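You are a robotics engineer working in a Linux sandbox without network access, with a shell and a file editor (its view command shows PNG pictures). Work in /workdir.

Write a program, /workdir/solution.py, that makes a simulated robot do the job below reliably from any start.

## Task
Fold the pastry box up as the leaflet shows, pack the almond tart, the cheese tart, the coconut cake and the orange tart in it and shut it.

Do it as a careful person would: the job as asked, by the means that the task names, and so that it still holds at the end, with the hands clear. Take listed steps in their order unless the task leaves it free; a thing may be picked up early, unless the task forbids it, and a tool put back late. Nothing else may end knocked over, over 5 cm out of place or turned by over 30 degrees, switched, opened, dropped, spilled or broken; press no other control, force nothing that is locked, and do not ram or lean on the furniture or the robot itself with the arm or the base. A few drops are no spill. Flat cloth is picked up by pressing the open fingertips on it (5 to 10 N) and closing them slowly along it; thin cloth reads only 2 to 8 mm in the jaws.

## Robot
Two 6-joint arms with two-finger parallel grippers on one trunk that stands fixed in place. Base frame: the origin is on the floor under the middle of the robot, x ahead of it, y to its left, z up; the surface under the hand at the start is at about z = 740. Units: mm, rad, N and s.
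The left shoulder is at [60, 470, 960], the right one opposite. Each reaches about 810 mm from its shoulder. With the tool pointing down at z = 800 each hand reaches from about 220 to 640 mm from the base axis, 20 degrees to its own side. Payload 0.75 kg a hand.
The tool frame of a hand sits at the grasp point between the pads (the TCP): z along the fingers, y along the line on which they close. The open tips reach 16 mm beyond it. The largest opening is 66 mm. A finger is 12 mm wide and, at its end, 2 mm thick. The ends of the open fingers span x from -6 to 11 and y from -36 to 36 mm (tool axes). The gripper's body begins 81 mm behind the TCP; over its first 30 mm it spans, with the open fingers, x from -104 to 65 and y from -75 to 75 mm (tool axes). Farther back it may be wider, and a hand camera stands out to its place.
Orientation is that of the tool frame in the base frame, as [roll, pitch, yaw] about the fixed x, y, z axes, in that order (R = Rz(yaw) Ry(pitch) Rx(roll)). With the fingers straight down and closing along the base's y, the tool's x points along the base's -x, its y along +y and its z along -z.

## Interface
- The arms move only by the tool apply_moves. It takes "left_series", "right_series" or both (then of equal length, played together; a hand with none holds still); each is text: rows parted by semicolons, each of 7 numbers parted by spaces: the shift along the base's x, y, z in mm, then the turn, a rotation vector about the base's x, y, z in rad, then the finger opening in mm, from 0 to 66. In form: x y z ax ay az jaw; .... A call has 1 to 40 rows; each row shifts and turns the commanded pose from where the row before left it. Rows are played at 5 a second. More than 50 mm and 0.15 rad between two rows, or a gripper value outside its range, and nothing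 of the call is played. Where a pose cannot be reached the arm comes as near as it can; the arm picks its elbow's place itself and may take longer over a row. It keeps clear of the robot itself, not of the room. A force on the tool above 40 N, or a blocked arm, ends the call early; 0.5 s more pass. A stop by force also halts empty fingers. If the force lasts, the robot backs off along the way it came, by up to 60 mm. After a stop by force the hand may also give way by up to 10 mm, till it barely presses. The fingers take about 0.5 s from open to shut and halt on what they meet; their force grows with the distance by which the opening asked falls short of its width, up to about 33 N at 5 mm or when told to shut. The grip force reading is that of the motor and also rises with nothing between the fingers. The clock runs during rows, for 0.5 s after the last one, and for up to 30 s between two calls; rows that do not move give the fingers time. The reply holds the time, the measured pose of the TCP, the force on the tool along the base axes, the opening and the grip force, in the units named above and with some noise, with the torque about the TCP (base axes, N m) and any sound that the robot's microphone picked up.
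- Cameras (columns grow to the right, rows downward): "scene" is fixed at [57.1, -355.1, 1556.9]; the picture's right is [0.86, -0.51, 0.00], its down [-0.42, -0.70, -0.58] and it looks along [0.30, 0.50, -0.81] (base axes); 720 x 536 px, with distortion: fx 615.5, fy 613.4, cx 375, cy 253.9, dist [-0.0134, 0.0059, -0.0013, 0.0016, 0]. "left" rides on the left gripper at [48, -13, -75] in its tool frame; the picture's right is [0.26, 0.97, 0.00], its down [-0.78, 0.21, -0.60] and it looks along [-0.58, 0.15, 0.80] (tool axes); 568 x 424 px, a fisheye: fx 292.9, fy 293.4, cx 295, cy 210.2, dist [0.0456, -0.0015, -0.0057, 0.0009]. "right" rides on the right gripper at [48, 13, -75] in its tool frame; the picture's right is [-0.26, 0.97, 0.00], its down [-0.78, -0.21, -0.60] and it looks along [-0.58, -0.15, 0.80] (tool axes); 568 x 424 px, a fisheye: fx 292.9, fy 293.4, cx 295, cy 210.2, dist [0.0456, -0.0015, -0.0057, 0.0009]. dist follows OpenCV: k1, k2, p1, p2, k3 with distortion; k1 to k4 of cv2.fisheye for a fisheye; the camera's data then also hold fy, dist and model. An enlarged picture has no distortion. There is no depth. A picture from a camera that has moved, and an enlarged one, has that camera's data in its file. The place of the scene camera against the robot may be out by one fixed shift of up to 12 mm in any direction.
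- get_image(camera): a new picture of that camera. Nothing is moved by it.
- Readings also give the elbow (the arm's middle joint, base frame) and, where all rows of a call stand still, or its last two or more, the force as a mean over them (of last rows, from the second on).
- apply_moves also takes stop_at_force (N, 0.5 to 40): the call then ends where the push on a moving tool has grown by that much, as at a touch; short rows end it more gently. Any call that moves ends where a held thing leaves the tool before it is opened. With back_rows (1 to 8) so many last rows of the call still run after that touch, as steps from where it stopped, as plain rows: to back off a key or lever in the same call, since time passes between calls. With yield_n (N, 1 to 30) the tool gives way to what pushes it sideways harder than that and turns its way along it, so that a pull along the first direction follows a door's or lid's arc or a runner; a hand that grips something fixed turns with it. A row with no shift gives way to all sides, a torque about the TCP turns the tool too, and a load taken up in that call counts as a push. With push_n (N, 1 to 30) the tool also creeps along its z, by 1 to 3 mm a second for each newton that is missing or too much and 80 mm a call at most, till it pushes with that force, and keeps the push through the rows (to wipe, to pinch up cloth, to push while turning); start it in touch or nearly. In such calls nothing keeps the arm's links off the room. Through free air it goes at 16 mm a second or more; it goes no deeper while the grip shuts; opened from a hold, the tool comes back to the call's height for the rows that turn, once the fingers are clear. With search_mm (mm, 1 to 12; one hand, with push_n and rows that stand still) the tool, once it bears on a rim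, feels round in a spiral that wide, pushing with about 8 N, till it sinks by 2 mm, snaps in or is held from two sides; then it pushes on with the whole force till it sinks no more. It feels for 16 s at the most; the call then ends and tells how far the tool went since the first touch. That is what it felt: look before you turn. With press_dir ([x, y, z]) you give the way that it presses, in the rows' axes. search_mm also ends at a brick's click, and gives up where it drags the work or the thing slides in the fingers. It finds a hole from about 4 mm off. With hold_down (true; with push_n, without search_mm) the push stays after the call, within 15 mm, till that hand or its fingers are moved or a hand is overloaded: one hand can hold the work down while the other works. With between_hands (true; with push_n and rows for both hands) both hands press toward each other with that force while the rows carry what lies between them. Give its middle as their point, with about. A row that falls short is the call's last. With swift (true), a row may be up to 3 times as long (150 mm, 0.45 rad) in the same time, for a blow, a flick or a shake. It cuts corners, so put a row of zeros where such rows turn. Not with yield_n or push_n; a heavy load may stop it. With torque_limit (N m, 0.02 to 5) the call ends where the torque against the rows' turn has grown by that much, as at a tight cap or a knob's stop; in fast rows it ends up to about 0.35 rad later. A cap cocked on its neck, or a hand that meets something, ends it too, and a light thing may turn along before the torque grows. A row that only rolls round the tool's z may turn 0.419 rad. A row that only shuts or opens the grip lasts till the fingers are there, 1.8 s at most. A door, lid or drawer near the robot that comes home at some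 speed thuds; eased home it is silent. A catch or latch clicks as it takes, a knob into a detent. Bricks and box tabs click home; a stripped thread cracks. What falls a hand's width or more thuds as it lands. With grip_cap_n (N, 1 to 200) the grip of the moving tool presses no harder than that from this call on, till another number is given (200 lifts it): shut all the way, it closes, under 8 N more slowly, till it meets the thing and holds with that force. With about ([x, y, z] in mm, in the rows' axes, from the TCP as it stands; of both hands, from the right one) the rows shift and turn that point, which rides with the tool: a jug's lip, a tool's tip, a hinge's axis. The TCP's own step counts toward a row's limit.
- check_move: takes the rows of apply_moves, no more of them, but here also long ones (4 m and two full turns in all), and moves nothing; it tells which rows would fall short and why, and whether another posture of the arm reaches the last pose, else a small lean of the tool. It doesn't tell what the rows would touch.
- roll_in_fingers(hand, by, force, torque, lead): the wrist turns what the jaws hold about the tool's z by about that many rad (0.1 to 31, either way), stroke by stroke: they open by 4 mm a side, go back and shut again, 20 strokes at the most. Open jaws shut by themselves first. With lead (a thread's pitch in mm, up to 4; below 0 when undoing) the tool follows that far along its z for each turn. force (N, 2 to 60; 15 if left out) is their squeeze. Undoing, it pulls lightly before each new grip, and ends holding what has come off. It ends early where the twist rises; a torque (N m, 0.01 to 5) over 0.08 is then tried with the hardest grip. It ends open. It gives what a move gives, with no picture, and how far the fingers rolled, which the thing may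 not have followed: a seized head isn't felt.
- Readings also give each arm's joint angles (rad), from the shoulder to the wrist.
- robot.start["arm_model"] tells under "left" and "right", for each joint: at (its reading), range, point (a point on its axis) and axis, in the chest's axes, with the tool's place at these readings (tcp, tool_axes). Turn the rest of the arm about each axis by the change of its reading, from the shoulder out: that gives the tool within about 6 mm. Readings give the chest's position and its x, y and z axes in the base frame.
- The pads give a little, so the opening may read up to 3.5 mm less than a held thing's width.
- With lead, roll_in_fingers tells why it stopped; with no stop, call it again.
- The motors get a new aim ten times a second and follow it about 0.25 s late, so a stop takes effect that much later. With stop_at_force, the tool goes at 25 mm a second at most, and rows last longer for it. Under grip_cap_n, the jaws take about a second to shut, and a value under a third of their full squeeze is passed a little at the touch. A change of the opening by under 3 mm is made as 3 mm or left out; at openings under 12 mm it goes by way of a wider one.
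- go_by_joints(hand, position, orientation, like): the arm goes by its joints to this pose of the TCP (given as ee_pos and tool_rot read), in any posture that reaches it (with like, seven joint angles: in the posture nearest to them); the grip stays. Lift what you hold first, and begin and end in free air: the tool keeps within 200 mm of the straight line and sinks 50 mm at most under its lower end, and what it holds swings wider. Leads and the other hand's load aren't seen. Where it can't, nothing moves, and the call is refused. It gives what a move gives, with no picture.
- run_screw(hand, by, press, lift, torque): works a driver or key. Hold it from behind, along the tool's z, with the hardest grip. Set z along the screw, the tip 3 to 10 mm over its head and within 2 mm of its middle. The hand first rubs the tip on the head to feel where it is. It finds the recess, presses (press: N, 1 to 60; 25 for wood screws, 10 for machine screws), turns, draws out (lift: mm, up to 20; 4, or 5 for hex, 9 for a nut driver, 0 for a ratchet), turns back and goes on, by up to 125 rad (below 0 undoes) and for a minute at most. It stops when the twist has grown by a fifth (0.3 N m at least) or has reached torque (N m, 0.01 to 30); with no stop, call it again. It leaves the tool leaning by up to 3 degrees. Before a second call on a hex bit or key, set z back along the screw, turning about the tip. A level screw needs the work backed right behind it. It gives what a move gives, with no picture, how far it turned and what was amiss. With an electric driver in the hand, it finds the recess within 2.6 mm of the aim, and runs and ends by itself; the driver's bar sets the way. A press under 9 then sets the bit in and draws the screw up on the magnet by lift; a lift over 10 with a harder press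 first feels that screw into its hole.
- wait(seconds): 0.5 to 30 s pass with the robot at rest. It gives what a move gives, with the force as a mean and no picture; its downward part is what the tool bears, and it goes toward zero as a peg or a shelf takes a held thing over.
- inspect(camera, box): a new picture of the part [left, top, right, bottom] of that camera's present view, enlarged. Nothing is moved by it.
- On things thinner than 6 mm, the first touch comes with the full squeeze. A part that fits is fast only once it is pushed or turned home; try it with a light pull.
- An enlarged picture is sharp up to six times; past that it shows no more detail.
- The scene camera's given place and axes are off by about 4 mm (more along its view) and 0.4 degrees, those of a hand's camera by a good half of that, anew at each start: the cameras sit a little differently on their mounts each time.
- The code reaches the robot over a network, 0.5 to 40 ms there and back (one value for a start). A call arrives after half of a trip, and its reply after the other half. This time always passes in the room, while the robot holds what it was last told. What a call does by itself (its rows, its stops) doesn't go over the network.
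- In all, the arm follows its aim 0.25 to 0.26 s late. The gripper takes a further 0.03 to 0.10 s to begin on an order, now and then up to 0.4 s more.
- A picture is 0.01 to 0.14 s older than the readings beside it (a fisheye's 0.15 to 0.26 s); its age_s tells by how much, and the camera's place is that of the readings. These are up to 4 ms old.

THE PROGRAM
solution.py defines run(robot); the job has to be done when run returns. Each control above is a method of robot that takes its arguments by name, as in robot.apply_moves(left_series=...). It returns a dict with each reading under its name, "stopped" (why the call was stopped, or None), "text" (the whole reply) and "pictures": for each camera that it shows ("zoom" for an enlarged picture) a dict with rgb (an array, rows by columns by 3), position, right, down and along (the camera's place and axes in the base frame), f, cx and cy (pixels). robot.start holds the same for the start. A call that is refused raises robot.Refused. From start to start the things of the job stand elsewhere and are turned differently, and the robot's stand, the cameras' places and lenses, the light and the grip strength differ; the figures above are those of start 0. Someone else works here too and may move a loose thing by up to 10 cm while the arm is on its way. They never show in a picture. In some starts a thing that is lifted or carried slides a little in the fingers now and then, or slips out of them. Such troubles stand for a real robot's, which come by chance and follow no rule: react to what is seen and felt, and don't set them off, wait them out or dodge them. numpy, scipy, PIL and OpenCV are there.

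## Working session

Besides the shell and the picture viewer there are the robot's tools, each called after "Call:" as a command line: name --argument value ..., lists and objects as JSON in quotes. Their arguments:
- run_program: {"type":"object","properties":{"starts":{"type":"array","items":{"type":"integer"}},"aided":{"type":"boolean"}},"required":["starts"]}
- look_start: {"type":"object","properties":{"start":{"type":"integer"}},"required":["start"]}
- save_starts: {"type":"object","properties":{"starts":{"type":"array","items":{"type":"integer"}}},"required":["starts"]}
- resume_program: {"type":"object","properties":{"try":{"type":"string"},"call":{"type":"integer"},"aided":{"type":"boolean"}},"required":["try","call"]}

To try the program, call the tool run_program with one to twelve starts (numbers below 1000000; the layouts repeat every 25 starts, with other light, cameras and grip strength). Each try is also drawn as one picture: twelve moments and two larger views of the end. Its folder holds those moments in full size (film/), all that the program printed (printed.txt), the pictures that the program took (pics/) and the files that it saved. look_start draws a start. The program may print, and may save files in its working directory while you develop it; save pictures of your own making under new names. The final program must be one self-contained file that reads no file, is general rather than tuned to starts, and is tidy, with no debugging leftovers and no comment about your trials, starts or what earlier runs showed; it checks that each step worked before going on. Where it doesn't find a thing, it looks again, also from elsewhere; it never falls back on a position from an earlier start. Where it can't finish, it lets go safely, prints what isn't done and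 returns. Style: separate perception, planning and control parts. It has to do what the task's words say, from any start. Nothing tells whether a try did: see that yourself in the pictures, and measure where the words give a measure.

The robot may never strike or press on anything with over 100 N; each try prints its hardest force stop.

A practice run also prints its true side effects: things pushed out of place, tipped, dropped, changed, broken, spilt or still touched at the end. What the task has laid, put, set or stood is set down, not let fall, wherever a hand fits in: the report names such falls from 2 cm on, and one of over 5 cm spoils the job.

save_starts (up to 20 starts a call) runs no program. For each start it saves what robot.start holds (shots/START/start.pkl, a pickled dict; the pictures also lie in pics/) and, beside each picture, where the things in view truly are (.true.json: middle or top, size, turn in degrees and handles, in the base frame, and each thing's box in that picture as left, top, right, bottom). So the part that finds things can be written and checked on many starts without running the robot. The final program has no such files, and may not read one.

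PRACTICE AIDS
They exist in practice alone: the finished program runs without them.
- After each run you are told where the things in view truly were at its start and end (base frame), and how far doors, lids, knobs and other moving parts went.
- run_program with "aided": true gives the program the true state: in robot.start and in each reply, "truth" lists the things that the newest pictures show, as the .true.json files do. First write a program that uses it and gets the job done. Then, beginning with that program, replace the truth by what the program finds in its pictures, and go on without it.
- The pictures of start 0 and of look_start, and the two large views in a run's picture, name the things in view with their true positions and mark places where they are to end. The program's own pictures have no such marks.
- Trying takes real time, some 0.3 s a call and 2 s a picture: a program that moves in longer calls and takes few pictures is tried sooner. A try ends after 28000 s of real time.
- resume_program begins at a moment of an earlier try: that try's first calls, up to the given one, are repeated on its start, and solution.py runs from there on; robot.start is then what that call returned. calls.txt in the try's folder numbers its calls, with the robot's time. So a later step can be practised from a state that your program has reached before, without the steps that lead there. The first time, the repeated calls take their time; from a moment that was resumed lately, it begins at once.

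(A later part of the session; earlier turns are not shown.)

```bash
cd /workdir; cat src/a_geom.py src/b_box.py src/c1_views.py
```

```text
import copy
import itertools
import re
from contextlib import contextmanager

import cv2
import numpy as np
from scipy import ndimage
from scipy.optimize import least_squares
from scipy.spatial import ConvexHull
from scipy.spatial.transform import Rotation

# ---------------------------------------------------------------------------
# Geometry
# ---------------------------------------------------------------------------

EX, EY, EZ = np.eye(3)
rad, deg = np.radians, np.degrees


class Failed(Exception):
    """A step of the job could not be done."""


class Unreachable(Failed):
    """A planned pose lies outside what the arm can do."""


def vec(*values):
    return np.array(values, float)


def unit(v):
    v = np.asarray(v, float)
    return v / np.linalg.norm(v, axis=-1, keepdims=True)


def turn(rotvec):
    return cv2.Rodrigues(np.array(rotvec, float))[0]


def turn_of(matrix):
    return Rotation.from_matrix(matrix).as_rotvec()


def wrap(angle):
    return (angle + np.pi) % (2 * np.pi) - np.pi


def pose(position=(0, 0, 0), axes=np.eye(3)):
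    out = np.eye(4)
    out[:3, :3], out[:3, 3] = axes, position
    return out


def inverse(frame):
    return pose(-frame[:3, :3].T @ frame[:3, 3], frame[:3, :3].T)


def carry(frame, points):
    return np.asarray(points, float) @ frame[:3, :3].T + frame[:3, 3]


def shifted(frame, shift):
    return pose(frame[:3, 3] + shift, frame[:3, :3])


def hinge(point, axis, degrees):
    """The motion that turns about the line through point along axis."""
    axes = turn(np.asarray(axis, float) * rad(degrees))
    return pose(point - axes @ point, axes)


def apart(a, b):
    """The distance and the angle between two poses."""
    return vec(np.linalg.norm(b[:3, 3] - a[:3, 3]), np.linalg.norm(turn_of(b[:3, :3] @ a[:3, :3].T)))


def blend(a, b, share):
    step = turn_of(b[:3, :3] @ a[:3, :3].T)
    return pose(a[:3, 3] + share * (b[:3, 3] - a[:3, 3]), turn(step * share) @ a[:3, :3])


def pointing(position, along, closing):
    """A hand pose with the fingers along one direction, closing along another."""
    z = unit(along)
    y = unit(closing - z * np.dot(closing, z))
    return pose(position, np.column_stack([np.cross(y, z), y, z]))


def rolled(tip, degrees):
    return tip @ hinge(np.zeros(3), EZ, degrees)


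def level(degrees):
    return vec(np.cos(rad(degrees)), np.sin(rad(degrees)), 0)


def leaning(heading, tilt):
    """The direction that leans from straight down toward a heading."""
    return level(heading) * np.sin(rad(tilt)) - EZ * np.cos(rad(tilt))


# ---------------------------------------------------------------------------
# Arm kinematics. A hand's pose is that of the middle between its fingertips.
# ---------------------------------------------------------------------------

HANDS = ("left", "right")
OTHER = dict(zip(HANDS, HANDS[::-1]))
SHOULDER = {"left": vec(60, 470, 960), "right": vec(60, -470, 960)}
MIRROR = {"left": vec(-1, 1, 1, -1, 1, -1), "right": np.ones(6)}
UPPER_ARM, FOREARM, WRIST_TO_TCP = vec(59.55, 0, 300), 300.0, 199.7
TCP_TO_TIP = pose((2.5, 0, 16))
JOINT_LOW = vec(-3.054, -1.815, 0.035, -3.054, -1.832, -3.054)
JOINT_HIGH = vec(3.054, 1.221, 3.106, 3.054, 2.199, 3.054)
JOINT_STIFFNESS = vec(43, 265, 227, 10.4, 42, 10.4) * 1e3
JOINT_LEVERS = vec(600, 600, 480, 220, 220, 100)
JAW_MAX = 66.0
STAND_X, STAND_TOP = 187.0, 835.0


def arm_frames(hand, joints):
    """Elbow, wrist and hand pose at these joint angles."""
    q = joints * MIRROR[hand]
    upper = turn(EZ * q[0]) @ turn(EY * q[1])
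    fore = upper @ turn(EY * q[2])
    tool = fore @ turn(EZ * q[3]) @ turn(EY * q[4]) @ turn(EZ * q[5])
    elbow = SHOULDER[hand] + upper @ UPPER_ARM
    wrist = elbow + fore[:, 2] * FOREARM
    return elbow, wrist, pose(wrist + tool[:, 2] * WRIST_TO_TCP, tool) @ TCP_TO_TIP


def forward(hand, joints):
    return arm_frames(hand, joints)[2]


def backward(hand, tip, like=None):
    """Joint angles for a hand pose: nearest to `like`, else with the wrist bent down."""
    tcp = tip @ inverse(TCP_TO_TIP)
    wrist = tcp[:3, 3] - tcp[:3, 2] * WRIST_TO_TCP - SHOULDER[hand]
    span, upper = np.linalg.norm(wrist), np.linalg.norm(UPPER_ARM)
    if span > upper + FOREARM - 2:
        raise Unreachable(f"the {hand} arm is too short for {np.round(tip[:3, 3])}")
    crank = np.arctan2(UPPER_ARM[0], UPPER_ARM[2])
    waist = np.arctan2(wrist[1], wrist[0])
    shoulder = (np.arctan2(np.hypot(*wrist[:2]), wrist[2]) - crank
                - np.arccos((upper ** 2 + span ** 2 - FOREARM ** 2) / (2 * upper * span)))
    elbow = crank + np.arccos((span ** 2 - upper ** 2 - FOREARM ** 2) / (2 * upper * FOREARM))
    rest = (turn(EZ * waist) @ turn(EY * (shoulder + elbow))).T @ tcp[:3, :3]
    roll, bend = np.arctan2(rest[1, 2], rest[0, 2]), np.arccos(np.clip(rest[2, 2], -1, 1))
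    spin = np.arctan2(rest[2, 1], -rest[2, 0])
    options = [vec(waist, shoulder, elbow, roll, bend, spin) * MIRROR[hand],
               vec(waist, shoulder, elbow, wrap(roll + np.pi), -bend, wrap(spin + np.pi)) * MIRROR[hand]]
    if like is None:
        return options[0]
    options = [like + wrap(q - like) for q in options]
    return min(options, key=lambda q: np.abs(q - like).sum())


def within_range(joints, margin):
    return np.all(joints > JOINT_LOW + margin) and np.all(joints < JOINT_HIGH - margin)


def joint_give(hand, joints, force):
    """How far the command must lie beyond these joint angles for the fingertips to push with a force."""
    tip = forward(hand, joints)[:3, 3]
    levers = np.array([forward(hand, joints + step)[:3, 3] - tip for step in 1e-5 * np.eye(6)]) / 1e-5
    return levers @ force / JOINT_STIFFNESS


def joint_lag(hand, joints, direction):
    """How far the soft joints rest from their command after moving in these directions."""
    elbow, wrist, tip = arm_frames(hand, joints)
    middle = (0.75 * elbow + 0.9 * wrist + 0.35 * tip[:3, 3]) / 2 - SHOULDER[hand]
    load = 2 * 9.81e-3 * np.hypot(*middle[:2])
    return rad(vec(0, 0.165 * load, 0.33, 0.04, 0.06, -0.06)
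               - direction * vec(0.1, 0.115 * load, 0.45, 0.25, 0.23, 0.2))
# ---------------------------------------------------------------------------
# The box: rigid panels joined by creases. Its frame lies on the table under the
# middle of the floor, with x toward the lid and y to the left.
# ---------------------------------------------------------------------------

TABLE, CARD, RIM = 740.0, 2.8, 64.0
WALL_X, LID_X, TUCK_X, FRONT_EDGE, TUCK_EDGE = 66.4, 127.6, 256.6, -127.2, 310.5
EAR_Y, OUTER_Y, TOP_Y, INNER_Y, WING_Y = 90.0, 93.2, 154.3, 161.0, 82.0
EAR_EDGE, SIDE_EDGE, WING_EDGE, TAB_X = 152.3, 219.8, 134.0, 35.0
SIGN = {"left": 1, "right": -1}


class Panel:
    """A panel's outline in the flat blank, and the crease that joins it to its parent."""

    def __init__(self, parent, pivot, axis, outline):
        self.parent, self.axis = parent, axis
        self.pivot = vec(*pivot, CARD / 2)
        flat = np.array(outline, float)
        x, y = flat.T
        self.outline = flat if np.sum(x * np.roll(y, -1) - y * np.roll(x, -1)) > 0 else flat[::-1]
        self.sides = ConvexHull(flat).equations

    def outside(self, points):
        """About how far points of the flat blank lie outside this panel; below zero within it."""
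        return (points[..., :2] @ self.sides[:, :2].T + self.sides[:, 2]).max(-1)


def make_panels():
    def both(half):
        return half + [(x, -y) for x, y in half[::-1] if y]

    panels = {
        "floor": Panel(None, (0, 0), EZ, both([(WALL_X, OUTER_Y), (-WALL_X, OUTER_Y)])),
        "front": Panel("floor", (-WALL_X, 0), EY, both(
            [(-WALL_X, EAR_Y), (FRONT_EDGE, EAR_Y), (FRONT_EDGE, 10.5), (-120, 7.5), (-116.7, 0)])),
        "back": Panel("floor", (WALL_X, 0), -EY, both([(LID_X, EAR_Y), (WALL_X, EAR_Y)])),
        "lid": Panel("back", (LID_X, 0), -EY, both([(TUCK_X, WING_Y), (LID_X, WING_Y)])),
        "tuck": Panel("lid", (TUCK_X, 0), -EY, both(
            [(TUCK_EDGE, 58), (308, 67.5), (301, 75), (291, 77.6), (TUCK_X, 77.6)])),
    }
    ear = np.array([(70, EAR_Y), (125.7, EAR_Y), (123.4, 127.4), (110, EAR_EDGE), (73.7, EAR_EDGE), (70, 149)])
    wing = np.array([(130.5, WING_Y), (250, WING_Y), (232.5, WING_EDGE), (186, WING_EDGE),
                     (157, 115), (143, 104), (134.5, 92.5)])
    for side, s in SIGN.items():
        for wall, end in (("front", -1), ("back", 1)):
            panels[f"{side} {wall} ear"] = Panel(wall, (0, s * EAR_Y), s * EX, ear * (end, s))
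        panels[f"{side} wing"] = Panel("lid", (0, s * WING_Y), s * EX, wing * (1, s))
        parent = "floor"
        for part, y0, x0, y1, x1 in (("outer", OUTER_Y, 68.2, TOP_Y, 68.2), ("top", TOP_Y, 64, INNER_Y, 64),
                                     ("inner", INNER_Y, 64, SIDE_EDGE, 61.2)):
            outline = [(-x0, s * y0), (x0, s * y0), (x1, s * y1), (-x1, s * y1)]
            panels[f"{side} {part}"] = Panel(parent, (0, s * y0), s * EX, outline)
            parent = f"{side} {part}"
    return panels


PANELS = make_panels()
NAMES = list(PANELS)


class Box:
    """Where the box stands and how far each crease is folded, in degrees."""

    def __init__(self, x, y, heading, angles=None):
        self.x, self.y, self.heading = self.place = x, y, heading
        self.angles = {**dict.fromkeys(PANELS, 0.0), **(angles or {})}
        self.frame = pose((x, y, TABLE), turn(EZ * rad(heading)))
        self.frames = None

    def at(self, x, y, heading):
        return Box(x, y, heading, self.angles)

    def folded(self, angles):
        return Box(self.x, self.y, self.heading, {**self.angles, **angles})

    def panel_frames(self):
        """For each panel, the frame that takes its points in the flat blank to where they are."""
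        if self.frames is None:
            self.frames = {}
            for name, panel in PANELS.items():
                parent = self.frames.get(panel.parent, self.frame)
                self.frames[name] = parent @ hinge(panel.pivot, panel.axis, self.angles[name])
        return self.frames

    def stacked_frames(self):
        return np.array(list(self.panel_frames().values()))
# ---------------------------------------------------------------------------
# Perception: pictures and the edges in them
# ---------------------------------------------------------------------------

EDGE_WAYS = 12


def nudge(values):
    return pose(values[:3], turn(values[3:]))


class View:
    """One picture: its lens, its place as read and as it truly is (frame), and its edges."""

    def __init__(self, picture, camera, joints=None):
        self.camera, self.joints = camera, joints
        self.read = pose(picture["position"], np.column_stack([picture[k] for k in ("right", "down", "along")]))
        self.frame = self.read
        self.focal = vec(picture["f"], picture.get("fy") or picture["f"])
        self.centre = vec(picture["cx"], picture["cy"])
        self.fisheye, self.bend = picture.get("model") == "fisheye", picture.get("dist")
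        self.rgb = cv2.GaussianBlur(np.asarray(picture["rgb"], np.float32), (0, 0), 0.7)
        light = self.rgb.mean(2)
        warmth = (self.rgb[..., 0] - self.rgb[..., 2]) / (light + 40)
        self.shade = np.dstack([np.log(light + 25), 1.5 * cv2.GaussianBlur(warmth, (0, 0), 0.8)])
        dark = (light < 0.36 * min(np.percentile(light, 75), 190)).astype(np.uint8)
        self.blind = cv2.dilate(cv2.erode(dark, np.ones((7, 7))), np.ones((15, 15)))
        self.blind[:4] = self.blind[-4:] = self.blind[:, :4] = self.blind[:, -4:] = 1
        self.maps = {}

    def project(self, points):
        x, y, z = np.moveaxis(carry(inverse(self.frame), points), -1, 0)
        if self.fisheye:
            out = np.hypot(x, y) + 1e-9
            angle = np.minimum(np.arctan2(out, z), 1.5)
            scale = angle * np.polyval([*self.bend[::-1], 1], angle * angle) / out
            x, y = x * scale, y * scale
        else:
            x, y = x / np.maximum(z, 1), y / np.maximum(z, 1)
            if self.bend is not None:
                k1, k2, p1, p2, k3 = self.bend
                rr = np.minimum(x * x + y * y, 2)
                scale = 1 + rr * (k1 + rr * (k2 + rr * k3)) + 2 * p1 * y + 2 * p2 * x
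                x, y = x * scale + p2 * rr, y * scale + p1 * rr
        return np.stack([x, y], -1) * self.focal + self.centre

    def cells(self, pixels):
        height, width = self.blind.shape
        return (np.clip(pixels[..., 1] + 0.5, 0, height - 1).astype(int),
                np.clip(pixels[..., 0] + 0.5, 0, width - 1).astype(int))

    def scale(self, point):
        """Pixels for each millimetre at a point."""
        return self.focal[0] / np.linalg.norm(point - self.frame[:3, 3], axis=-1)

    def edge_map(self, spread):
        """For each direction of an edge, how surely one runs within `spread` pixels of each pixel."""
        spread = int(round(spread))
        if spread not in self.maps:
            du, dv = (cv2.Scharr(self.shade, -1, *way) / 32 for way in ((1, 0), (0, 1)))
            total = (du * du + dv * dv).sum(2) + 1e-9
            strength = total / (total + 0.015 ** 2)
            disc = cv2.getStructuringElement(cv2.MORPH_ELLIPSE, (2 * spread + 1,) * 2)
            layers = []
            for way in np.arange(EDGE_WAYS) * np.pi / EDGE_WAYS:
                across = ((dv * np.float32(np.cos(way)) - du * np.float32(np.sin(way))) ** 2).sum(2) / total
                layer = cv2.dilate(cv2.GaussianBlur(strength * across ** 8, (0, 0), 1), disc)
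                layers.append(cv2.GaussianBlur(layer, (0, 0), 0.3 + 0.6 * spread))
            self.maps[spread] = np.array(layers) - np.mean(layers, 0)
        return self.maps[spread]

    def support(self, points, tangents, spread):
        """How surely the picture shows an edge at each of these points, and whether it shows the point at all."""
        pixels = self.project(points)
        du, dv = np.moveaxis(self.project(points + tangents) - pixels, -1, 0)
        way = np.rint(np.arctan2(dv, du) / np.pi * EDGE_WAYS).astype(int) % EDGE_WAYS
        rows, columns = self.cells(pixels)
        shown = self.blind[rows, columns] == 0
        return self.edge_map(spread)[way, rows, columns] * shown, shown


class Edges:
    """Points along the edges of the panels, in the flat blank."""

    def __init__(self, panel, crease, points, tangents):
        self.panel, self.crease, self.points, self.tangents = panel, crease, points, tangents

    def part(self, keep):
        return Edges(self.panel[keep], self.crease[keep], self.points[keep], self.tangents[keep])

    def placed(self, box):
        frames = box.stacked_frames()[self.panel]
        return (np.einsum("nij,nj->ni", frames[:, :3, :3], self.points) + frames[:, :3, 3],
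                np.einsum("nij,nj->ni", frames[:, :3, :3], self.tangents))


def make_edges(step=4.0):
    rows = []
    for index, (name, panel) in enumerate(PANELS.items()):
        joined = [other for other in NAMES[1:] if name in (other, PANELS[other].parent)]
        for a, b in zip(panel.outline, np.roll(panel.outline, -1, 0)):
            length, tangent = np.linalg.norm(b - a), vec(*unit(b - a), 0)
            crease = [NAMES.index(other) for other in joined if abs(tangent @ PANELS[other].axis) > 0.999
                      and abs(np.cross(tangent, vec(*a, 0) - PANELS[other].pivot)[2]) < 0.1]
            for along in np.linspace(2.5, length - 2.5, int((length - 4) / step) + 1) if length > 8 else ():
                rows.append((index, crease[0] if crease else 0, vec(*a, CARD / 2) + tangent * along, tangent))
    edges = Edges(*map(np.array, zip(*rows)))
    x, y, _ = np.abs(edges.points.T)
    return edges.part((y < SIDE_EDGE - 1) | (np.abs(x - TAB_X) > 16))


EDGES = make_edges()


def edges_in_sight(view, box, panels=NAMES):
    """The edges of these panels that no other panel hides from a view."""
    bent = np.abs([box.angles[name] for name in NAMES]) > 30
    edges = EDGES.part(((EDGES.crease == 0) | bent[EDGES.crease]) & np.isin(NAMES, panels)[EDGES.panel])
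    backs = np.linalg.inv(box.stacked_frames())
    eyes = (backs @ view.frame[:, 3])[:, :3]
    sight = unit(eyes[edges.panel] - edges.points)
    rim_shows = (np.cross(edges.tangents, EZ) * sight).sum(1) > 0
    edges.points[:, 2] += np.sign(sight[:, 2]) * np.where(rim_shows & (edges.crease == 0), 0.25, 0.5) * CARD
    points = edges.placed(box)[0]
    rays = view.frame[:3, 3] - points
    clear = np.abs((edges.tangents * sight).sum(1)) < 0.95
    for height in (TABLE + 40, STAND_TOP):
        clear &= points[:, 0] + rays[:, 0] * np.maximum(height - points[:, 2], 0) / np.maximum(rays[:, 2], 1) > STAND_X + 8
    for index, (back, eye) in enumerate(zip(backs, eyes)):
        local = carry(back, points)
        depth = local[:, 2] - CARD / 2
        share = depth / (local[:, 2] - eye[2] + 1e-9)
        hit = local + share[:, None] * (eye - local)
        clear &= (edges.panel == index) | (share < 1e-4) | (share > 1) | (PANELS[NAMES[index]].outside(hit) > 0.5)
    return edges.part(clear)


class Match:
    """The box's edges, each paired with the strongest edge of a picture within reach (in pixels) across it."""

    def __init__(self, view, box, reach, panels=NAMES):
        edges = edges_in_sight(view, box, panels)
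        edges = edges.part(view.blind[view.cells(view.project(edges.placed(box)[0]))] == 0)
        points, tangents = edges.placed(box)
        pixels = view.project(points)
        along = unit(view.project(points + tangents) - pixels + 1e-9)
        across = along[:, ::-1] * (1, -1)
        step = max(0.2, reach / 25)
        offsets = np.arange(-reach - 3, reach + 3, step)
        line = pixels[:, None] + across[:, None] * offsets[:, None]
        strength = np.zeros(line.shape[:2])
        if len(line):
            profile = np.mean([cv2.remap(view.shade, np.float32(line + k * along[:, None]), None, cv2.INTER_LINEAR,
                                         borderMode=cv2.BORDER_REPLICATE) for k in (-1.5, 0, 1.5)], 0)
            slope = ndimage.gaussian_filter1d(profile, max(0.6 / step, 1), axis=1, order=1) / step
            strength = np.linalg.norm(slope, axis=2) * (view.blind[view.cells(line)] == 0)
        peak = (strength >= np.roll(strength, 1, 1)) & (strength > np.roll(strength, -1, 1)) & (strength > 0.01)
        merit = peak * np.minimum(strength, 0.08) * np.maximum(0, 1 - 0.6 * (offsets / reach) ** 2)
        merit[:, np.abs(offsets) > reach] = 0
        found = merit.max(1) > 0
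        self.view, self.expected, self.edges, self.across = view, edges.panel, edges.part(found), across[found]
        self.pixels = line[np.arange(len(line)), merit.argmax(1)][found]

    def misses(self, box):
        return ((self.view.project(self.edges.placed(box)[0]) - self.pixels) * self.across).sum(1)


def solve(misses, start, prior, spread, tolerance, rounds=4):
    """The values that make the misses small, outliers aside, and lie near the prior, by the measure of spread."""
    values = np.array(start, float)
    for _ in range(rounds):
        now = misses(values) / tolerance
        slopes = np.array([misses(values + step) / tolerance - now for step in np.diag(spread) * 1e-4]) / 1e-4
        weighted = slopes / (1 + now * now) ** 1.5
        normal = weighted @ slopes.T + 4 * np.eye(len(values))
        values -= spread * np.linalg.solve(normal, weighted @ now + 4 * (values - prior) / spread)
    return values
```

```bash
cd /workdir; cat src/c2_find_box.py src/d1_plan.py src/d2_plan_folds.py
```

```text
# ---------------------------------------------------------------------------
# Perception: the box, and the calibration that its flat blank gives
# ---------------------------------------------------------------------------

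def likely_places(views, box, shift, swing, count=4, step=7.0):
    """The places within a shift (mm) and a swing (degrees) of the box's where the pictures most look like it."""
    shifts = np.arange(-shift, shift + 1, step)
    grid = np.stack(np.meshgrid(shifts, shifts, [0], indexing="ij"), -1)
    swings = np.arange(-swing, swing + 1, 2.5)
    scores = np.zeros((len(swings), len(shifts), len(shifts)))
    middle = box.frame[:3, 3]
    for view in views:
        points, tangents = edges_in_sight(view, box).placed(box)
        some = slice(None, None, 1 + len(points) // 110)
        for score, angle in zip(scores, swings):
            motion = hinge(middle, EZ, angle)
            score += view.support(carry(motion, points[some]) + grid, tangents[some] @ motion[:3, :3].T,
                                  0.6 * step * view.scale(middle))[0].mean(2)
    peaks = np.argwhere(scores == ndimage.maximum_filter(scores, 5))
    peaks = peaks[np.argsort(-scores[tuple(peaks.T)])[:count]]
    return [box.at(box.x + shifts[i], box.y + shifts[j], box.heading + swings[k]) for k, i, j in peaks]


def fit_view(view, box, shift, swing):
    """Place a view by the flat blank alone. Tells whether it shows the blank."""
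    given, middle = view.frame, pose(box.frame[:3, 3])
    spread, best = vec(30, 30, 20, 0.07, 0.07, 0.1), (0, given)
    for place in likely_places([view], box, shift, swing, step=10.0):
        start, values = box.frame @ inverse(place.frame) @ given, np.zeros(6)

        def misses(values):
            view.frame = middle @ nudge(values) @ inverse(middle) @ start
            return match.misses(box)

        view.frame = start
        for reach in (16, 12, 8, 5, 3, 2.5):
            match = Match(view, box, reach)
            values = solve(misses, values, 0, spread, reach / 4, rounds=3)
            hits = np.sum(np.abs(misses(values)) < 1)
        if hits > max(best[0], 110, 0.5 * len(match.expected)):
            best = hits, view.frame
        if hits > max(200, 0.65 * len(match.expected)):
            break
    hits, view.frame = best
    return hits > 0


def fit_mount(views):
    """How far a hand's camera sits from its given place, by the outline of the open fingertips in its pictures."""
    points, tangents = [], []
    for s in (-1, 1):
        for depth in np.arange(2, 24, 1.5):
            points += [(6.5 + 0.22 * depth, s * (35.1 + 0.39 * depth), -0.4 - depth),
                       (-3.1 - 0.21 * depth, s * 33, -0.4 - depth), (0.26 * depth - 1.6, s * 33, -0.4)]
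            tangents += [(-0.22 * s, -0.39, s), (-0.21 * s, 0, -s), (-s, 0, 0)]
    points, tangents = np.array(points), np.array(tangents)
    light = np.percentile([view.rgb.mean(2) for view in views], 70, axis=0).astype(np.float32)
    given = np.mean([inverse(forward(view.camera, view.joints)) @ view.read for view in views], 0)
    view, shift = copy.copy(views[0]), np.zeros(3)

    def pixels(shift, points=points):
        view.frame = given @ pose(shift)
        return view.project(points)

    for reach in (22, 16, 10, 6, 4, 3):
        across = unit(pixels(shift, points + 0.1 * tangents) - pixels(shift))[:, ::-1] * (1, -1)
        line = pixels(shift)[:, None] + across[:, None] * np.arange(-reach, reach, 0.1)[:, None]
        profile = cv2.remap(light, np.float32(line), None, cv2.INTER_LINEAR)
        found = line[np.arange(len(line)), ndimage.gaussian_filter1d(profile, 6, axis=1, order=1).argmin(1)]
        shift = solve(lambda shift: ((pixels(shift) - found) * across).sum(1), shift, 0, np.full(3, 3.0), reach / 3)
    return shift


class Calibration:
    """How the joints differ from their motors' readings, and the hands' cameras from their given places."""

    SPREAD = np.concatenate([rad([1.2, 1.2, 1.2, 3, 1.5, 3])] * 2 + [vec(0.4, 0.4, 0.4, *rad([0.25] * 3))] * 2)

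    def __init__(self, values):
        rows = np.reshape(values, (4, 6))
        self.offsets, self.mounts = dict(zip(HANDS, rows)), dict(zip(HANDS, rows[2:]))

    def place(self, view):
        true = forward(view.camera, view.joints + self.offsets[view.camera])
        view.frame = true @ inverse(forward(view.camera, view.joints)) @ view.read @ nudge(self.mounts[view.camera])
        return view


def calibrate(views, box):
    """The calibration and the blank's place that agree with views placed by the blank, and how well each agrees."""
    seen = [inverse(view.frame) @ box.frame for view in views]
    corners = vec((0, 150, 0), (0, -150, 0), (200, 0, 0), (-100, 0, 0))
    mounts = [(*fit_mount([view for view in views if view.camera == hand]), 0, 0, 0) for hand in HANDS]

    def apply(values):
        calibration = Calibration(values[4:])
        for view in views:
            calibration.place(view)
        return box.at(*values[:3])

    def corner_misses(values):
        goal = carry(apply(values).frame, corners)
        return np.ravel([carry(view.frame @ local, corners) - goal for view, local in zip(views, seen)])

    def edge_misses(values):
        blank, bloom = apply(values), values[3]
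        return np.concatenate([match.misses(blank) for match in matches]) + bloom

    values = prior = np.concatenate([(box.x, box.y, box.heading), np.zeros(13), *mounts])
    spread = np.concatenate([(50, 50, 20, 0.3), Calibration.SPREAD])
    for tolerance in (20, 8, 3):
        values = solve(corner_misses, values, prior, spread * tolerance, tolerance)
    for reach in (5, 3, 2.5):
        matches = [Match(view, apply(values), reach) for view in views]
        values = solve(edge_misses, values, prior, spread / 2, 1.0, rounds=3)
    blank = apply(values)
    return Calibration(values[4:]), blank, np.array([agreement([match], blank) for match in matches])


def agreement(matches, box):
    """The share of the box's edges in sight that the pictures bear out."""
    hits = sum(np.sum(np.abs(match.misses(box)) < 1.5) for match in matches)
    return hits / max(sum(len(match.expected) for match in matches), 100)


def likely_angle(views, box, name, low, high):
    """The angle of one crease at which the pictures most look like the box."""
    panels = [other for other in NAMES if name in (other, PANELS[other].parent)] + [name.replace("outer", "inner")]
    angles = np.arange(low, high + 1, 3.0)
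    scores = -0.01 * np.abs(angles - box.angles[name])
    for index, angle in enumerate(angles):
        trial = box.folded({name: angle})
        for view in views:
            support, shown = view.support(*edges_in_sight(view, trial, panels).placed(trial), 2)
            scores[index] += np.sum(support - 0.15 * shown)
    return angles[scores.argmax()]


def refine(views, box, reaches):
    """The box with its place and its creases fitted to the edges nearby, and how well it agrees."""
    bent = [name for name in NAMES if box.angles[name]]
    values = prior = vec(box.x, box.y, box.heading, *(box.angles[name] for name in bent))
    spread = vec(20, 20, 10, *[4] * len(bent))

    def built(values):
        return box.at(*values[:3]).folded(dict(zip(bent, values[3:])))

    def misses(values):
        trial = built(values)
        return np.concatenate([match.misses(trial) for match in matches])

    for reach in reaches:
        matches = [Match(view, built(values), reach) for view in views]
        values = solve(misses, values, prior, spread, reach / 3, rounds=2)
    return built(values), agreement(matches, built(values))


def follow_box(views, box, unsure):
    """The box as the views show it now, and how well it agrees; unsure gives the range of creases just moved."""
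    def fitted(trial):
        trial = trial.at(*refine(views, trial, (9, 6, 4))[0].place)
        for name, (low, high) in unsure.items():
            trial = trial.folded({name: likely_angle(views, trial, name, low, high)})
        return refine(views, trial, (8, 5, 3, 3))

    fits = [fitted(likely_places(views, box, 20, 7.5, 1, 5.0)[0])]
    if fits[0][1] < 0.6:
        fits += [fitted(place) for place in likely_places(views, box, 126, 35, 3)]
    return max(fits, key=lambda fit: fit[1])
# ---------------------------------------------------------------------------
# Planning: where the hands go to look, and ways that keep them clear of things
# ---------------------------------------------------------------------------

PARKED = {"left": rad([-10, -22, 105, 0, 85, 0]), "right": rad([15, -10, 90, 0, 90, 0])}
EYE = {"left": vec(45.5, -13, -91), "right": vec(45.5, 13, -91)}

# Swing and tilt of the fingers, their spin (degrees), and the camera's distance.
CALIBRATION_GAZES = {
    "left": [(-75, 50, 30, 450), (-60, 45, 90, 400), (-60, 40, 60, 360), (-105, 30, -15, 390),
             (-30, 15, -45, 360), (30, 25, -90, 350), (90, 35, -90, 350), (150, 5, 60, 320)],
    "right": [(-15, 40, 90, 400), (-30, 30, 60, 450), (45, 45, -30, 450), (45, 50, -45, 420),
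              (30, 50, -60, 450), (30, 40, -60, 440)],
}


def bearing_from(hand, point):
    """The heading of the arm's plane when it reaches for a point."""
    return deg(np.arctan2(*(point - SHOULDER[hand])[1::-1]))


def gaze(hand, target, swing, tilt, spin, distance):
    """The hand pose from which its camera sees a target between the fingertips."""
    heading = bearing_from(hand, target)
    return (pointing(target, leaning(heading + swing, tilt), level(heading + 90 + spin))
            @ pose(unit(EYE[hand]) * distance - EYE[hand]))


def drawn_back(tip, distance):
    return tip @ pose((0, 0, -distance))


def block(low, high, step=14):
    """Points on the faces of a block."""
    sides = [np.linspace(a, b, 2 + int((b - a) / step)) for a, b in zip(low, high)]
    grid = np.stack(np.meshgrid(*sides, indexing="ij"), -1)
    shell = np.ones(grid.shape[:3], bool)
    shell[1:-1, 1:-1, 1:-1] = False
    return grid[shell]


HAND_BODY = {hand: np.vstack([block((-23, -75, -113), (18, 75, -88)), block((-107, -21, -146), (-47, 21, -97)),
                              block(EYE[hand] - 12.5, EYE[hand] + 12.5), block((-37, -35, -236), (33, 35, -113), 20)])
             for hand in HANDS}
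FINGER = np.array([(1.7 + across * (4.8 + 0.2 * depth + 0.0022 * depth ** 2), out * (2.1 + 0.36 * depth), -depth)
                   for depth in range(0, 88, 8) for across in (-1, 0, 1) for out in (0, 1)])


def arm_points(hand, joints, jaw):
    """Points on the two fingers, the rest of the hand and the forearm, in this order."""
    elbow, wrist, tip = arm_frames(hand, joints)
    finger = FINGER + (0, jaw / 2, 0)
    side = unit(np.cross(wrist - elbow, EZ))
    under = unit(np.cross(side, wrist - elbow))
    forearm = [np.linspace(wrist, elbow, 16) + 28 * way for way in (side, -side, under, -under)]
    return np.vstack([carry(tip, np.vstack([finger, finger * (1, -1, 1), HAND_BODY[hand]])), *forearm])


def stand_gaps(points):
    return np.maximum(points[:, 0] - STAND_X, points[:, 2] - STAND_TOP)


def gaps(points, box):
    """About how far points lie from each panel, the table and the robot's stand."""
    out = []
    for panel, frame in zip(PANELS.values(), box.stacked_frames()):
        local = carry(inverse(frame), points)
        out.append(np.hypot(np.maximum(panel.outside(local), 0), local[:, 2] - CARD / 2) - CARD / 2)
    return np.array(out + [points[:, 2] - TABLE, stand_gaps(points)])


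def route(hand, start, goal, jaw, box):
    """Joint angles to pass through so that the arm keeps clear of the box, the table and the stand."""
    def room(joints):
        return gaps(arm_points(hand, joints, jaw), box).min()

    def free(a, b):
        count = 3 + int(np.abs((b - a) * JOINT_LEVERS).sum() / 22)
        least = min(14, room(a) - 2, room(b) - 2)
        return all(room(joints) > least for joints in np.linspace(a, b, count)[1:-1])

    def detours(joints):
        tip = forward(hand, joints)
        for back, up in ((0, 0), (40, 50), (60, 120), (0, 200), (40, 260)):
            try:
                there = backward(hand, shifted(drawn_back(tip, back), EZ * up), joints)
            except Unreachable:
                continue
            if not up or within_range(there, 0.12) and free(joints, there):
                yield there

    if free(start, goal):
        return [goal]
    ways = [[a, b] for a in detours(start) for b in detours(goal)]
    ways += [[a, PARKED[hand], b] for a, b in ways]
    ways.sort(key=lambda way: np.abs(np.diff([start, *way, goal], axis=0) * JOINT_LEVERS).sum())
    for way in ways:
        if all(free(a, b) for a, b in zip(way, way[1:])):
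            return way + [goal]
    raise Unreachable(f"no free way for the {hand} arm")
# ---------------------------------------------------------------------------
# Planning: the hands' poses for each fold. A crease keeps only about two thirds
# of a bend, and that only if it is held a while, so each one is bent well past square.
# ---------------------------------------------------------------------------

# Where the box is stood so that the left hand can work on it and the right one hold it: x, y and heading.
BACK_WALL_PLACE, FRONT_WALL_PLACE = (310, 288, -2), (378, 288, -20)
LEFT_SIDE_PLACE, RIGHT_SIDE_PLACE = (370, 274, -4), (355, 195, 163)
BOX_GAZES = [(-70, 40, 20, 370), (-20, 12, -20, 370), (-110, 28, -10, 390), (-50, 45, 60, 420)]
END = {"back": 1, "front": -1}
# Where along each side the hand works, and how far it leans so as to clear the lid.
ROLLING_SPOT = {"left": (-25, 14), "right": (8, 0)}
# A back ear's angle, and the heading, tilt and roll with which the hand then passes under the lid's wing.
EAR_PUSH = {"left": [(-15, -100, 40, 0), (55, -80, 40, 0), (120, -75, 40, 0), (146, -63, 40, 0)],
            "right": [(-35, 120, 42, 0), (0, 102, 42, -10), (40, 75, 35, -25), (75, 45, 28, -35),
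                      (110, 30, 25, -35), (146, 25, 30, -28)]}


def by_finger(point, heading, tilt, jaw, flip=1, finger=-1):
    """The pose of a hand that leans along its closing line, with its rear (-1) or fore (1) fingertip at a point."""
    return pointing(point, leaning(heading, tilt), -flip * level(heading)) @ pose((0, finger * flip * jaw / 2, 0))


def swung(name, angle, point):
    """Where a point of a panel goes as its crease bends."""
    return carry(hinge(PANELS[name].pivot, PANELS[name].axis, angle), point)


def workable(hand, poses, jaw, box):
    """Whether the arm can go through these poses with all but its fingers clear."""
    joints = None
    for tip in poses:
        try:
            joints = backward(hand, tip, joints)
        except Unreachable:
            return False
        points = arm_points(hand, joints, jaw)
        if not within_range(joints, 0.2) or gaps(points[2 * len(FINGER):], box).min() < 4 or stand_gaps(points).min() < 18:
            return False
    return True


def first_workable(hand, options, jaw, box):
    for poses in options:
        if workable(hand, poses, jaw, box):
            return poses
    raise Unreachable(f"the {hand} hand has no room")


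def holding_down(box, force):
    """The pose in which the right hand's open fingers press a flat part of the box on the table."""
    spots = [("right inner", (0, -190)), ("right outer", (0, -125)), ("right inner", (30, -200)),
             ("right inner", (-25, -205)), ("floor", (0, -50)), ("back", (97, -60)), ("right front ear", (-97, -120))]
    points = [carry(box.frame, (*spot, CARD)) for name, spot in spots if box.panel_frames()[name][2, 2] > 0.995]
    for swing, point, tilt in itertools.product((0, 20, 40), points, range(25, 55, 5)):
        heading = bearing_from("right", point) + swing
        tip = pointing(point, leaning(heading, tilt), level(heading + 90))
        try:
            joints = backward("right", tip)
        except Unreachable:
            continue
        postures = joints, joints + joint_give("right", joints, -force * EZ)
        if joints[4] > rad(18) and all(
                within_range(q, 0.07) and stand_gaps(arm_points("right", q, JAW_MAX)).min() > 20 for q in postures):
            return tip @ pose((-4, 0, 0))
    raise Unreachable("the right hand cannot hold the box")


def front_grip(box, raised=0):
    """The pose of the right hand that has the box by the near end of its front wall, and has raised that by an angle."""
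    y, heading, tilt = (-72, 90, 45) if box.frame[1, 1] > 0 else (38, -90, 41)
    return box.frame @ hinge(WALL_X * EX, EY, raised) @ pointing((-WALL_X - 1, y, 46), leaning(heading, tilt), level(heading + 90))


def prising(box, name, point):
    """Poses in which a fingertip comes down beside a flat panel's edge, meets it and takes it up."""
    heading = -90 * np.sign(point[1])
    edge, out = vec(*point, 0), -level(heading)
    way = [edge + 10 * out + 60 * EZ, edge + 8 * out + 12 * EZ, edge + 6 * out - 2 * EZ,
           *(swung(name, angle, edge) for angle in (0, 15, 30, 45)), edge + 20 * out + 55 * EZ]
    return first_workable("left", ([box.frame @ by_finger(p, heading, 12, JAW_MAX, flip) for p in way]
                                   for flip in (1, -1)), JAW_MAX, box)


def wall_grip(box, wall, wall_angle=0, ear_angle=54, slant=39):
    """The pose of the hand that has a wall by its left ear, its fingers slanting toward the wall's crease."""
    end, ear = END[wall], f"left {wall} ear"
    grip = pointing((end * (WALL_X + 32), 116, CARD / 2), -level(90 - slant * end), end * EZ)
    return box.folded({wall: wall_angle, ear: ear_angle}).panel_frames()[ear] @ grip


def carrying(box, place):
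    """Poses in which the hand comes to the raised back ear, has it, and has brought the flat blank to a place."""
    def poses(slant, roll):
        grip, there = (rolled(wall_grip(state, "back", slant=slant), roll) for state in (box, box.at(*place)))
        return [drawn_back(grip, 55), grip, blend(grip, there, 0.5), there]

    return first_workable("left", itertools.starmap(poses, itertools.product((0, -25, 25), (0, 180))), JAW_MAX, box)


def wall_push(box, wall, angle):
    """The pose of the shut fingers that push a wall over to an angle."""
    point = swung(wall, angle, (END[wall] * (WALL_X + 49), 68 if wall == "back" else 22, -4))
    if wall == "back":
        return box.frame @ rolled(pointing(point, leaning(-150, np.interp(angle, (90, 145), (52, 32))), level(120)), -40)
    point[2] = max(point[2], 50 * (angle < 90))
    return box.frame @ pointing(point, leaning(0, 6), EY)


def ear_push(box, side, angle):
    """The pose of the shut fingers that push a back ear round, low down so that its wall stays up."""
    s, marks = SIGN[side], np.array(EAR_PUSH[side], float).T
    heading, tilt, roll = (np.interp(angle, marks[0], values) for values in marks[1:])
    point = vec(WALL_X - 51 * np.sin(rad(angle)), s * (EAR_Y + 51 * np.cos(rad(angle))), 12)
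    return box.frame @ rolled(pointing(point, leaning(heading, tilt), s * level(heading)), roll)


def ear_grip(box, side, angle):
    """The pose of the hand that has a front ear from above."""
    s, ear = SIGN[side], f"{side} front ear"
    return box.folded({ear: angle}).panel_frames()[ear] @ pointing((-WALL_X - 35, s * 122, CARD / 2), EX, -EZ)


def lid_push(box, angle):
    """The pose of the shut fingers that tip the upright lid forward."""
    point = carry(box.folded({"back": 91, "lid": angle}).panel_frames()["lid"], (245, 60, -3))
    return pointing(point, leaning(box.heading - 100, 60), level(box.heading))


def side_frame(box, side):
    """The box's frame, turned so that this side lies toward its y."""
    return rolled(box.frame, 90 - 90 * SIGN[side])


def side_angles(side, outer, curl):
    """The creases of a side whose inner wall is curled over from the outer one by an angle."""
    top = np.interp(curl, (0, 170, 180), (0, 76, 90))
    return {f"{side} outer": outer, f"{side} top": top, f"{side} inner": curl - top}


def side_panels(outer, curl):
    """The frames of a side's outer and inner wall in its side frame."""
    frames = Box(0, 0, 0, side_angles("left", outer, curl)).panel_frames()
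    return [shifted(frames[f"left {part}"], -TABLE * EZ) for part in ("outer", "inner")]


def under_side(box, side, depth, height):
    """The pose of the open hand whose lower fingertip is this deep under a side's free edge."""
    return side_frame(box, side) @ by_finger((-37 if side == "left" else 22, SIDE_EDGE - depth, height), -90, 36, JAW_MAX)


def side_grip(box, side, outer, curl):
    """The pose of the hand that has a side's inner wall by its free edge."""
    x, slant = (-37, 8) if side == "left" else (22, 0)
    grip = pointing((x, SIDE_EDGE - 29, CARD / 2), level(slant - 90), -EZ)
    return side_frame(box, side) @ side_panels(outer, curl)[1] @ grip


def rolling(box, side, outer, curl, back_off=0):
    """The pose and opening that have a side's outer wall at one angle and its inner wall curled over by another.

    The fore fingertip drives the inner wall; the rear one comes to keep the outer wall from springing open.
    """
    outer_wall, inner_wall = side_panels(outer, curl)
    x, lean = ROLLING_SPOT[side]
    fore = carry(inner_wall, (x, np.interp(curl, (80, 115, 155), (196, 204, 213)), -back_off))
    rear = carry(outer_wall, (x, OUTER_Y + 33, 0))
    rear[2] = min(rear[2], fore[2])
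    tilt, jaw = deg(np.arctan2(fore[2] - rear[2], rear[1] - fore[1])), min(np.linalg.norm(rear - fore), JAW_MAX)
    if tilt > 50:
        tilt, jaw = 50, JAW_MAX
    return side_frame(box, side) @ by_finger(fore, -90, tilt, jaw, finger=1) @ hinge(np.zeros(3), EY, -lean), jaw


def over_wall(box, side, height):
    """The pose of the hand astride a finished side."""
    x, lean = ROLLING_SPOT[side]
    return side_frame(box, side) @ pointing((x, EAR_Y, height), leaning(0, lean), EY)
```

```bash
cd /workdir; cat src/e_control.py src/f1_worker.py
```

```text
# ---------------------------------------------------------------------------
# Control: the two arms
# ---------------------------------------------------------------------------

SIDEWAYS_JOINTS = vec(1, 0, 0, 1, 0, 1)


class Stopped(Failed):
    """The robot ended a move early."""


class Arm:
    """One arm: its calibration, its last command and its last readings. Joint angles are the true ones."""

    def __init__(self, hand):
        self.hand = hand
        self.offsets = np.zeros(6)      # true joint angles less the motors' readings
        self.direction = np.zeros(6)    # the way each joint moved last
        self.trim = np.zeros(6)         # added to the command to cancel what a load bends
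        self.goal = self.command = self.read = self.tcp = self.force = None
        self.jaw = self.opening = JAW_MAX
        self.grip, self.command_known = 200, False

    def take(self, reply):
        name = self.hand + "_"
        self.tcp = pose(reply[name + "ee_pos"], Rotation.from_euler("xyz", reply[name + "tool_rot"]).as_matrix())
        self.read = np.delete(reply[name + "joint angles"], 2)
        self.force, self.opening = np.array(reply[name + "contact_force"]), reply[name + "opening"]

    def calibrate(self, offsets):
        self.goal, self.offsets = self.goal + offsets - self.offsets, offsets

    @property
    def tip(self):
        """Where the hand truly is."""
        return forward(self.hand, self.read + self.offsets)

    @property
    def aim(self):
        """Where the hand was last sent."""
        return forward(self.hand, self.goal)

    def joints_for(self, tip, like=None):
        joints = backward(self.hand, tip, like)
        if not within_range(joints - self.offsets, 0.02):
            raise Unreachable(f"a joint of the {self.hand} arm ends before {np.round(deg(joints))}")
        return joints

    def bearing(self, tip, force):
        """The joint angles that make the hand push with a force on something that it meets at a pose."""
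        joints = self.joints_for(tip, self.goal)
        return joints + joint_give(self.hand, joints, np.asarray(force, float))

    def sample(self, steps, speed):
        """Joint angles and openings, five a second, for a list of steps.

        A step is a pose (reached in a straight line), joint angles (reached by the joints),
        an opening, or a pair of one of the first two and an opening.
        """
        q, jaw, out = self.goal, self.jaw, []
        reach, swing = speed / 5, min(0.125, speed / 700)
        for step in steps:
            if np.isscalar(step):
                out += [(q, float(step))] * (1 + int(abs(step - jaw) / 25))
                jaw = float(step)
                continue
            target, new_jaw = step if isinstance(step, tuple) else (step, jaw)
            if target.ndim == 1:
                marks = [forward(self.hand, joints) for joints in np.linspace(q, target, 7)]
                length = 6 * np.max([apart(a, b) / (reach, swing) for a, b in zip(marks, marks[1:])])
                path = np.linspace(q, target, 2 + int(max(length, np.abs(target - q).max() / 0.2)))[1:]
            else:
                here, path = forward(self.hand, q), [q]
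                for share in np.linspace(0, 1, 2 + int(max(apart(here, target) / (reach, swing))))[1:]:
                    last, new = path[-1], self.joints_for(blend(here, target, share), path[-1])
                    path += list(np.linspace(last, new, 2 + int(np.abs(new - last).max() / 0.2))[1:])
                path = path[1:]
            out += [(p, jaw + (new_jaw - jaw) * (k + 1) / len(path)) for k, p in enumerate(path)]
            q, jaw = path[-1], new_jaw
        return out

    def rows(self, samples):
        """The rows that lead through these samples, with the joints' lag made up for."""
        out = []
        for q, jaw in samples:
            self.direction = np.clip(self.direction + (q - self.goal) / rad(0.08), -1, 1)
            motors = q - self.offsets + self.trim - joint_lag(self.hand, q, self.direction)
            command = forward(self.hand, motors) @ inverse(TCP_TO_TIP)
            share = 1 / max(1, *apart(self.command, command) / (49.5, 0.148))
            shift = command[:3, 3] - self.command[:3, 3]
            spin = turn_of(command[:3, :3] @ self.command[:3, :3].T)
            out.append(" ".join(f"{v:.5f}" for v in (*shift * share, *spin * share, np.clip(jaw, 0, JAW_MAX))))
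            self.goal, self.command, self.jaw = q, blend(self.command, command, share), jaw
        return ";".join(out)


class Rig:
    """The robot's calls in terms of true hand poses."""

    def __init__(self, robot):
        self.robot = robot
        self.arms = {hand: Arm(hand) for hand in HANDS}
        self.clicks = 0
        self.take(robot.start)

    def take(self, reply):
        for arm in self.arms.values():
            arm.take(reply)
        self.time = reply["time"]
        self.clicks += reply["text"].count("click")
        return reply

    def wait(self, seconds):
        self.take(self.robot.wait(seconds=seconds))

    def picture(self, camera):
        self.wait(0.5)
        joints = self.arms[camera].read if camera in HANDS else None
        return View(self.robot.get_image(camera=camera)["pictures"][camera], camera, joints)

    def reset(self, hand, joints):
        """Go by the joints to a pose given outright, so that the command is known exactly."""
        arm = self.arms[hand]
        motors = joints - arm.offsets
        tcp = forward(hand, motors) @ inverse(TCP_TO_TIP)
        self.take(self.robot.go_by_joints(
            hand=hand, position=tcp[:3, 3].tolist(), like=np.insert(motors, 2, 0).tolist(),
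            orientation=Rotation.from_matrix(tcp[:3, :3]).as_euler("xyz").tolist()))
        arm.goal, arm.command, arm.trim, arm.command_known = joints, tcp, np.zeros(6), True

    def play(self, arm, samples, grip):
        """One call's worth of samples. Tells why it ended early, if it did."""
        reply = self.take(self.robot.apply_moves(grip_cap_n=grip, **{arm.hand + "_series": arm.rows(samples)}))
        arm.grip = grip
        if reply["stopped"]:
            for each in self.arms.values():
                each.command, each.command_known = each.tcp, False
            sag = 0.45 * joint_lag(arm.hand, arm.goal, 0)
            arm.command = forward(arm.hand, arm.read - sag) @ inverse(TCP_TO_TIP)
        elif "out of reach" in reply["text"]:
            arm.command, arm.command_known = arm.tcp, False
            return "out of reach"
        return reply["stopped"]

    def move(self, hand, steps, speed=150, grip=200, carrying=False):
        """Play steps (see Arm.sample); speed is in mm a second, grip the most that the fingers squeeze.

        Card that springs off a finger ends a call as a lost load does; unless carrying, the move then goes on.
        """
        arm, other = self.arms[hand], self.arms[OTHER[hand]]
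        samples, restarts = arm.sample(steps, speed), 0
        while samples:
            stopped = self.play(arm, samples[:40], grip)
            if not stopped:
                samples = samples[40:]
                continue
            sprung = re.search(r"row (\d+).*held thing left", stopped)
            if carrying or not sprung or restarts > 3:
                arm.goal, arm.trim = arm.read + arm.offsets, np.zeros(6)
                raise Stopped(f"a move ended early: {stopped}")
            self.play(other, [(other.goal, other.jaw)], other.grip)
            samples, restarts = samples[int(sprung[1]) - 1:], restarts + 1

    def correct(self, hand, joints=1):
        """Trim the command by what these joints fall short."""
        arm = self.arms[hand]
        arm.trim = np.clip(arm.trim + 0.7 * joints * (arm.goal - arm.offsets - arm.read), -0.12, 0.12)

    def settle(self, hand, grip=200, within=1.0):
        """Trim the command until the free hand is where it was sent."""
        arm = self.arms[hand]
        for _ in range(3):
            if apart(arm.aim, arm.tip)[0] > within:
                self.correct(hand)
                self.move(hand, [arm.goal], grip=grip)
# ---------------------------------------------------------------------------
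# Control: looking at the box, getting about it and holding it
# ---------------------------------------------------------------------------

HOLDING_FORCE = 18


class Worker:
    """The rig together with what it knows of itself and of the box."""

    def __init__(self, robot):
        self.rig = Rig(robot)
        self.left, self.right = self.rig.arms.values()
        self.box = self.calibration = self.held_at = None

    def travel(self, hand, target, jaw=JAW_MAX, then=()):
        """Go to a pose or to joint angles by a free way."""
        arm = self.rig.arms[hand]
        goal = target if target.ndim == 1 else arm.joints_for(target)
        way = route(hand, arm.goal, goal, max(jaw, arm.jaw), self.box)
        if not arm.command_known:
            self.rig.reset(hand, arm.goal)
        arm.trim = np.zeros(6)
        self.rig.move(hand, [*way[:-1], (goal, jaw), *then], 230)

    def view_from(self, hand, tip):
        self.travel(hand, tip)
        return self.calibration.place(self.rig.picture(hand))

    def find_blank(self):
        for camera in ("scene", *HANDS):
            view, guess = self.rig.picture(camera), Box(345, 200, 0)
            if fit_view(view, guess, 190, 55):
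                frame = view.read @ inverse(view.frame) @ guess.frame
                return Box(*frame[:2, 3], deg(np.arctan2(frame[1, 0], frame[0, 0])))
        return None

    def calibrate(self):
        """Find the flat blank, and learn from it where the hands truly are."""
        self.box = self.find_blank()
        for hand in HANDS:
            self.rig.reset(hand, PARKED[hand])
        self.box = self.box or self.find_blank()
        if self.box is None:
            raise Failed("the flat box is not to be seen")
        views = []
        for hand in HANDS[::-1]:
            for spec in CALIBRATION_GAZES[hand]:
                self.travel(hand, gaze(hand, carry(self.box.frame, (30, 0, 0)), *spec))
                view = self.rig.picture(hand)
                views += [view] * bool(fit_view(view, self.box, 70, 12.5))
                view.maps.clear()
            if sum(view.camera == hand for view in views) < 4:
                raise Failed(f"the {hand} hand's camera does not find the flat box")
            if hand == "right":
                self.travel(hand, PARKED[hand])
        self.calibration, self.box, agreed = calibrate(views, self.box)
        if np.sort(agreed)[2] < 0.55:
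            raise Failed("the pictures of the flat box disagree")
        for hand in HANDS:
            self.rig.arms[hand].calibrate(self.calibration.offsets[hand])

    def look(self, unsure=None, expected=None):
        """Find the box anew; unsure gives the range in which to seek the angles of creases just moved."""
        self.box = self.box.folded(expected or {})
        views = []
        for specs in (BOX_GAZES[:2], BOX_GAZES[2:]):
            tips = [gaze("left", carry(self.box.frame, (0, 0, 20)) + 30 * EY, *spec) for spec in specs]
            tips.sort(key=lambda tip: apart(tip, self.left.aim) @ (1, 300))
            views += [self.view_from("left", tip) for tip in tips]
            box, agreed = follow_box(views, self.box, unsure or {})
            if agreed > 0.5:
                self.box = box
                return box.angles
        raise Failed("the box is not to be seen")

    def pinch(self, hand="left"):
        self.rig.move(hand, [0, 0])
        if not 0.7 < self.rig.arms[hand].opening < 14:
            raise Failed("the fingers have missed the card")

    def press_down(self, tip):
        self.rig.move("right", [tip, self.right.bearing(tip, -HOLDING_FORCE * EZ)], 60)

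    def follow_holder(self):
        """Shift the box by as much as the hand that holds it has given way."""
        self.box = self.box.at(*self.right.tip[:2, 3] - self.held_at, self.box.heading)

    @contextmanager
    def held_down(self, by_front=False):
        """Keep the box still with the right hand, on its flat right side or by its front wall."""
        tip, jaw = (front_grip(self.box), 36) if by_front else (holding_down(self.box, HOLDING_FORCE), JAW_MAX)
        self.travel("right", shifted(tip, 80 * EZ), jaw, then=[shifted(tip, 12 * EZ)])
        if by_front:
            self.rig.move("right", [tip], 60)
            self.pinch("right")
        self.held_at = self.right.tip[:2, 3] - self.box.place[:2]
        self.press_down(tip)
        yield
        self.rig.move("right", [self.right.joints_for(tip), jaw], 80)
        self.rig.move("right", [shifted(tip, 80 * EZ)])
        self.travel("right", PARKED["right"])
```

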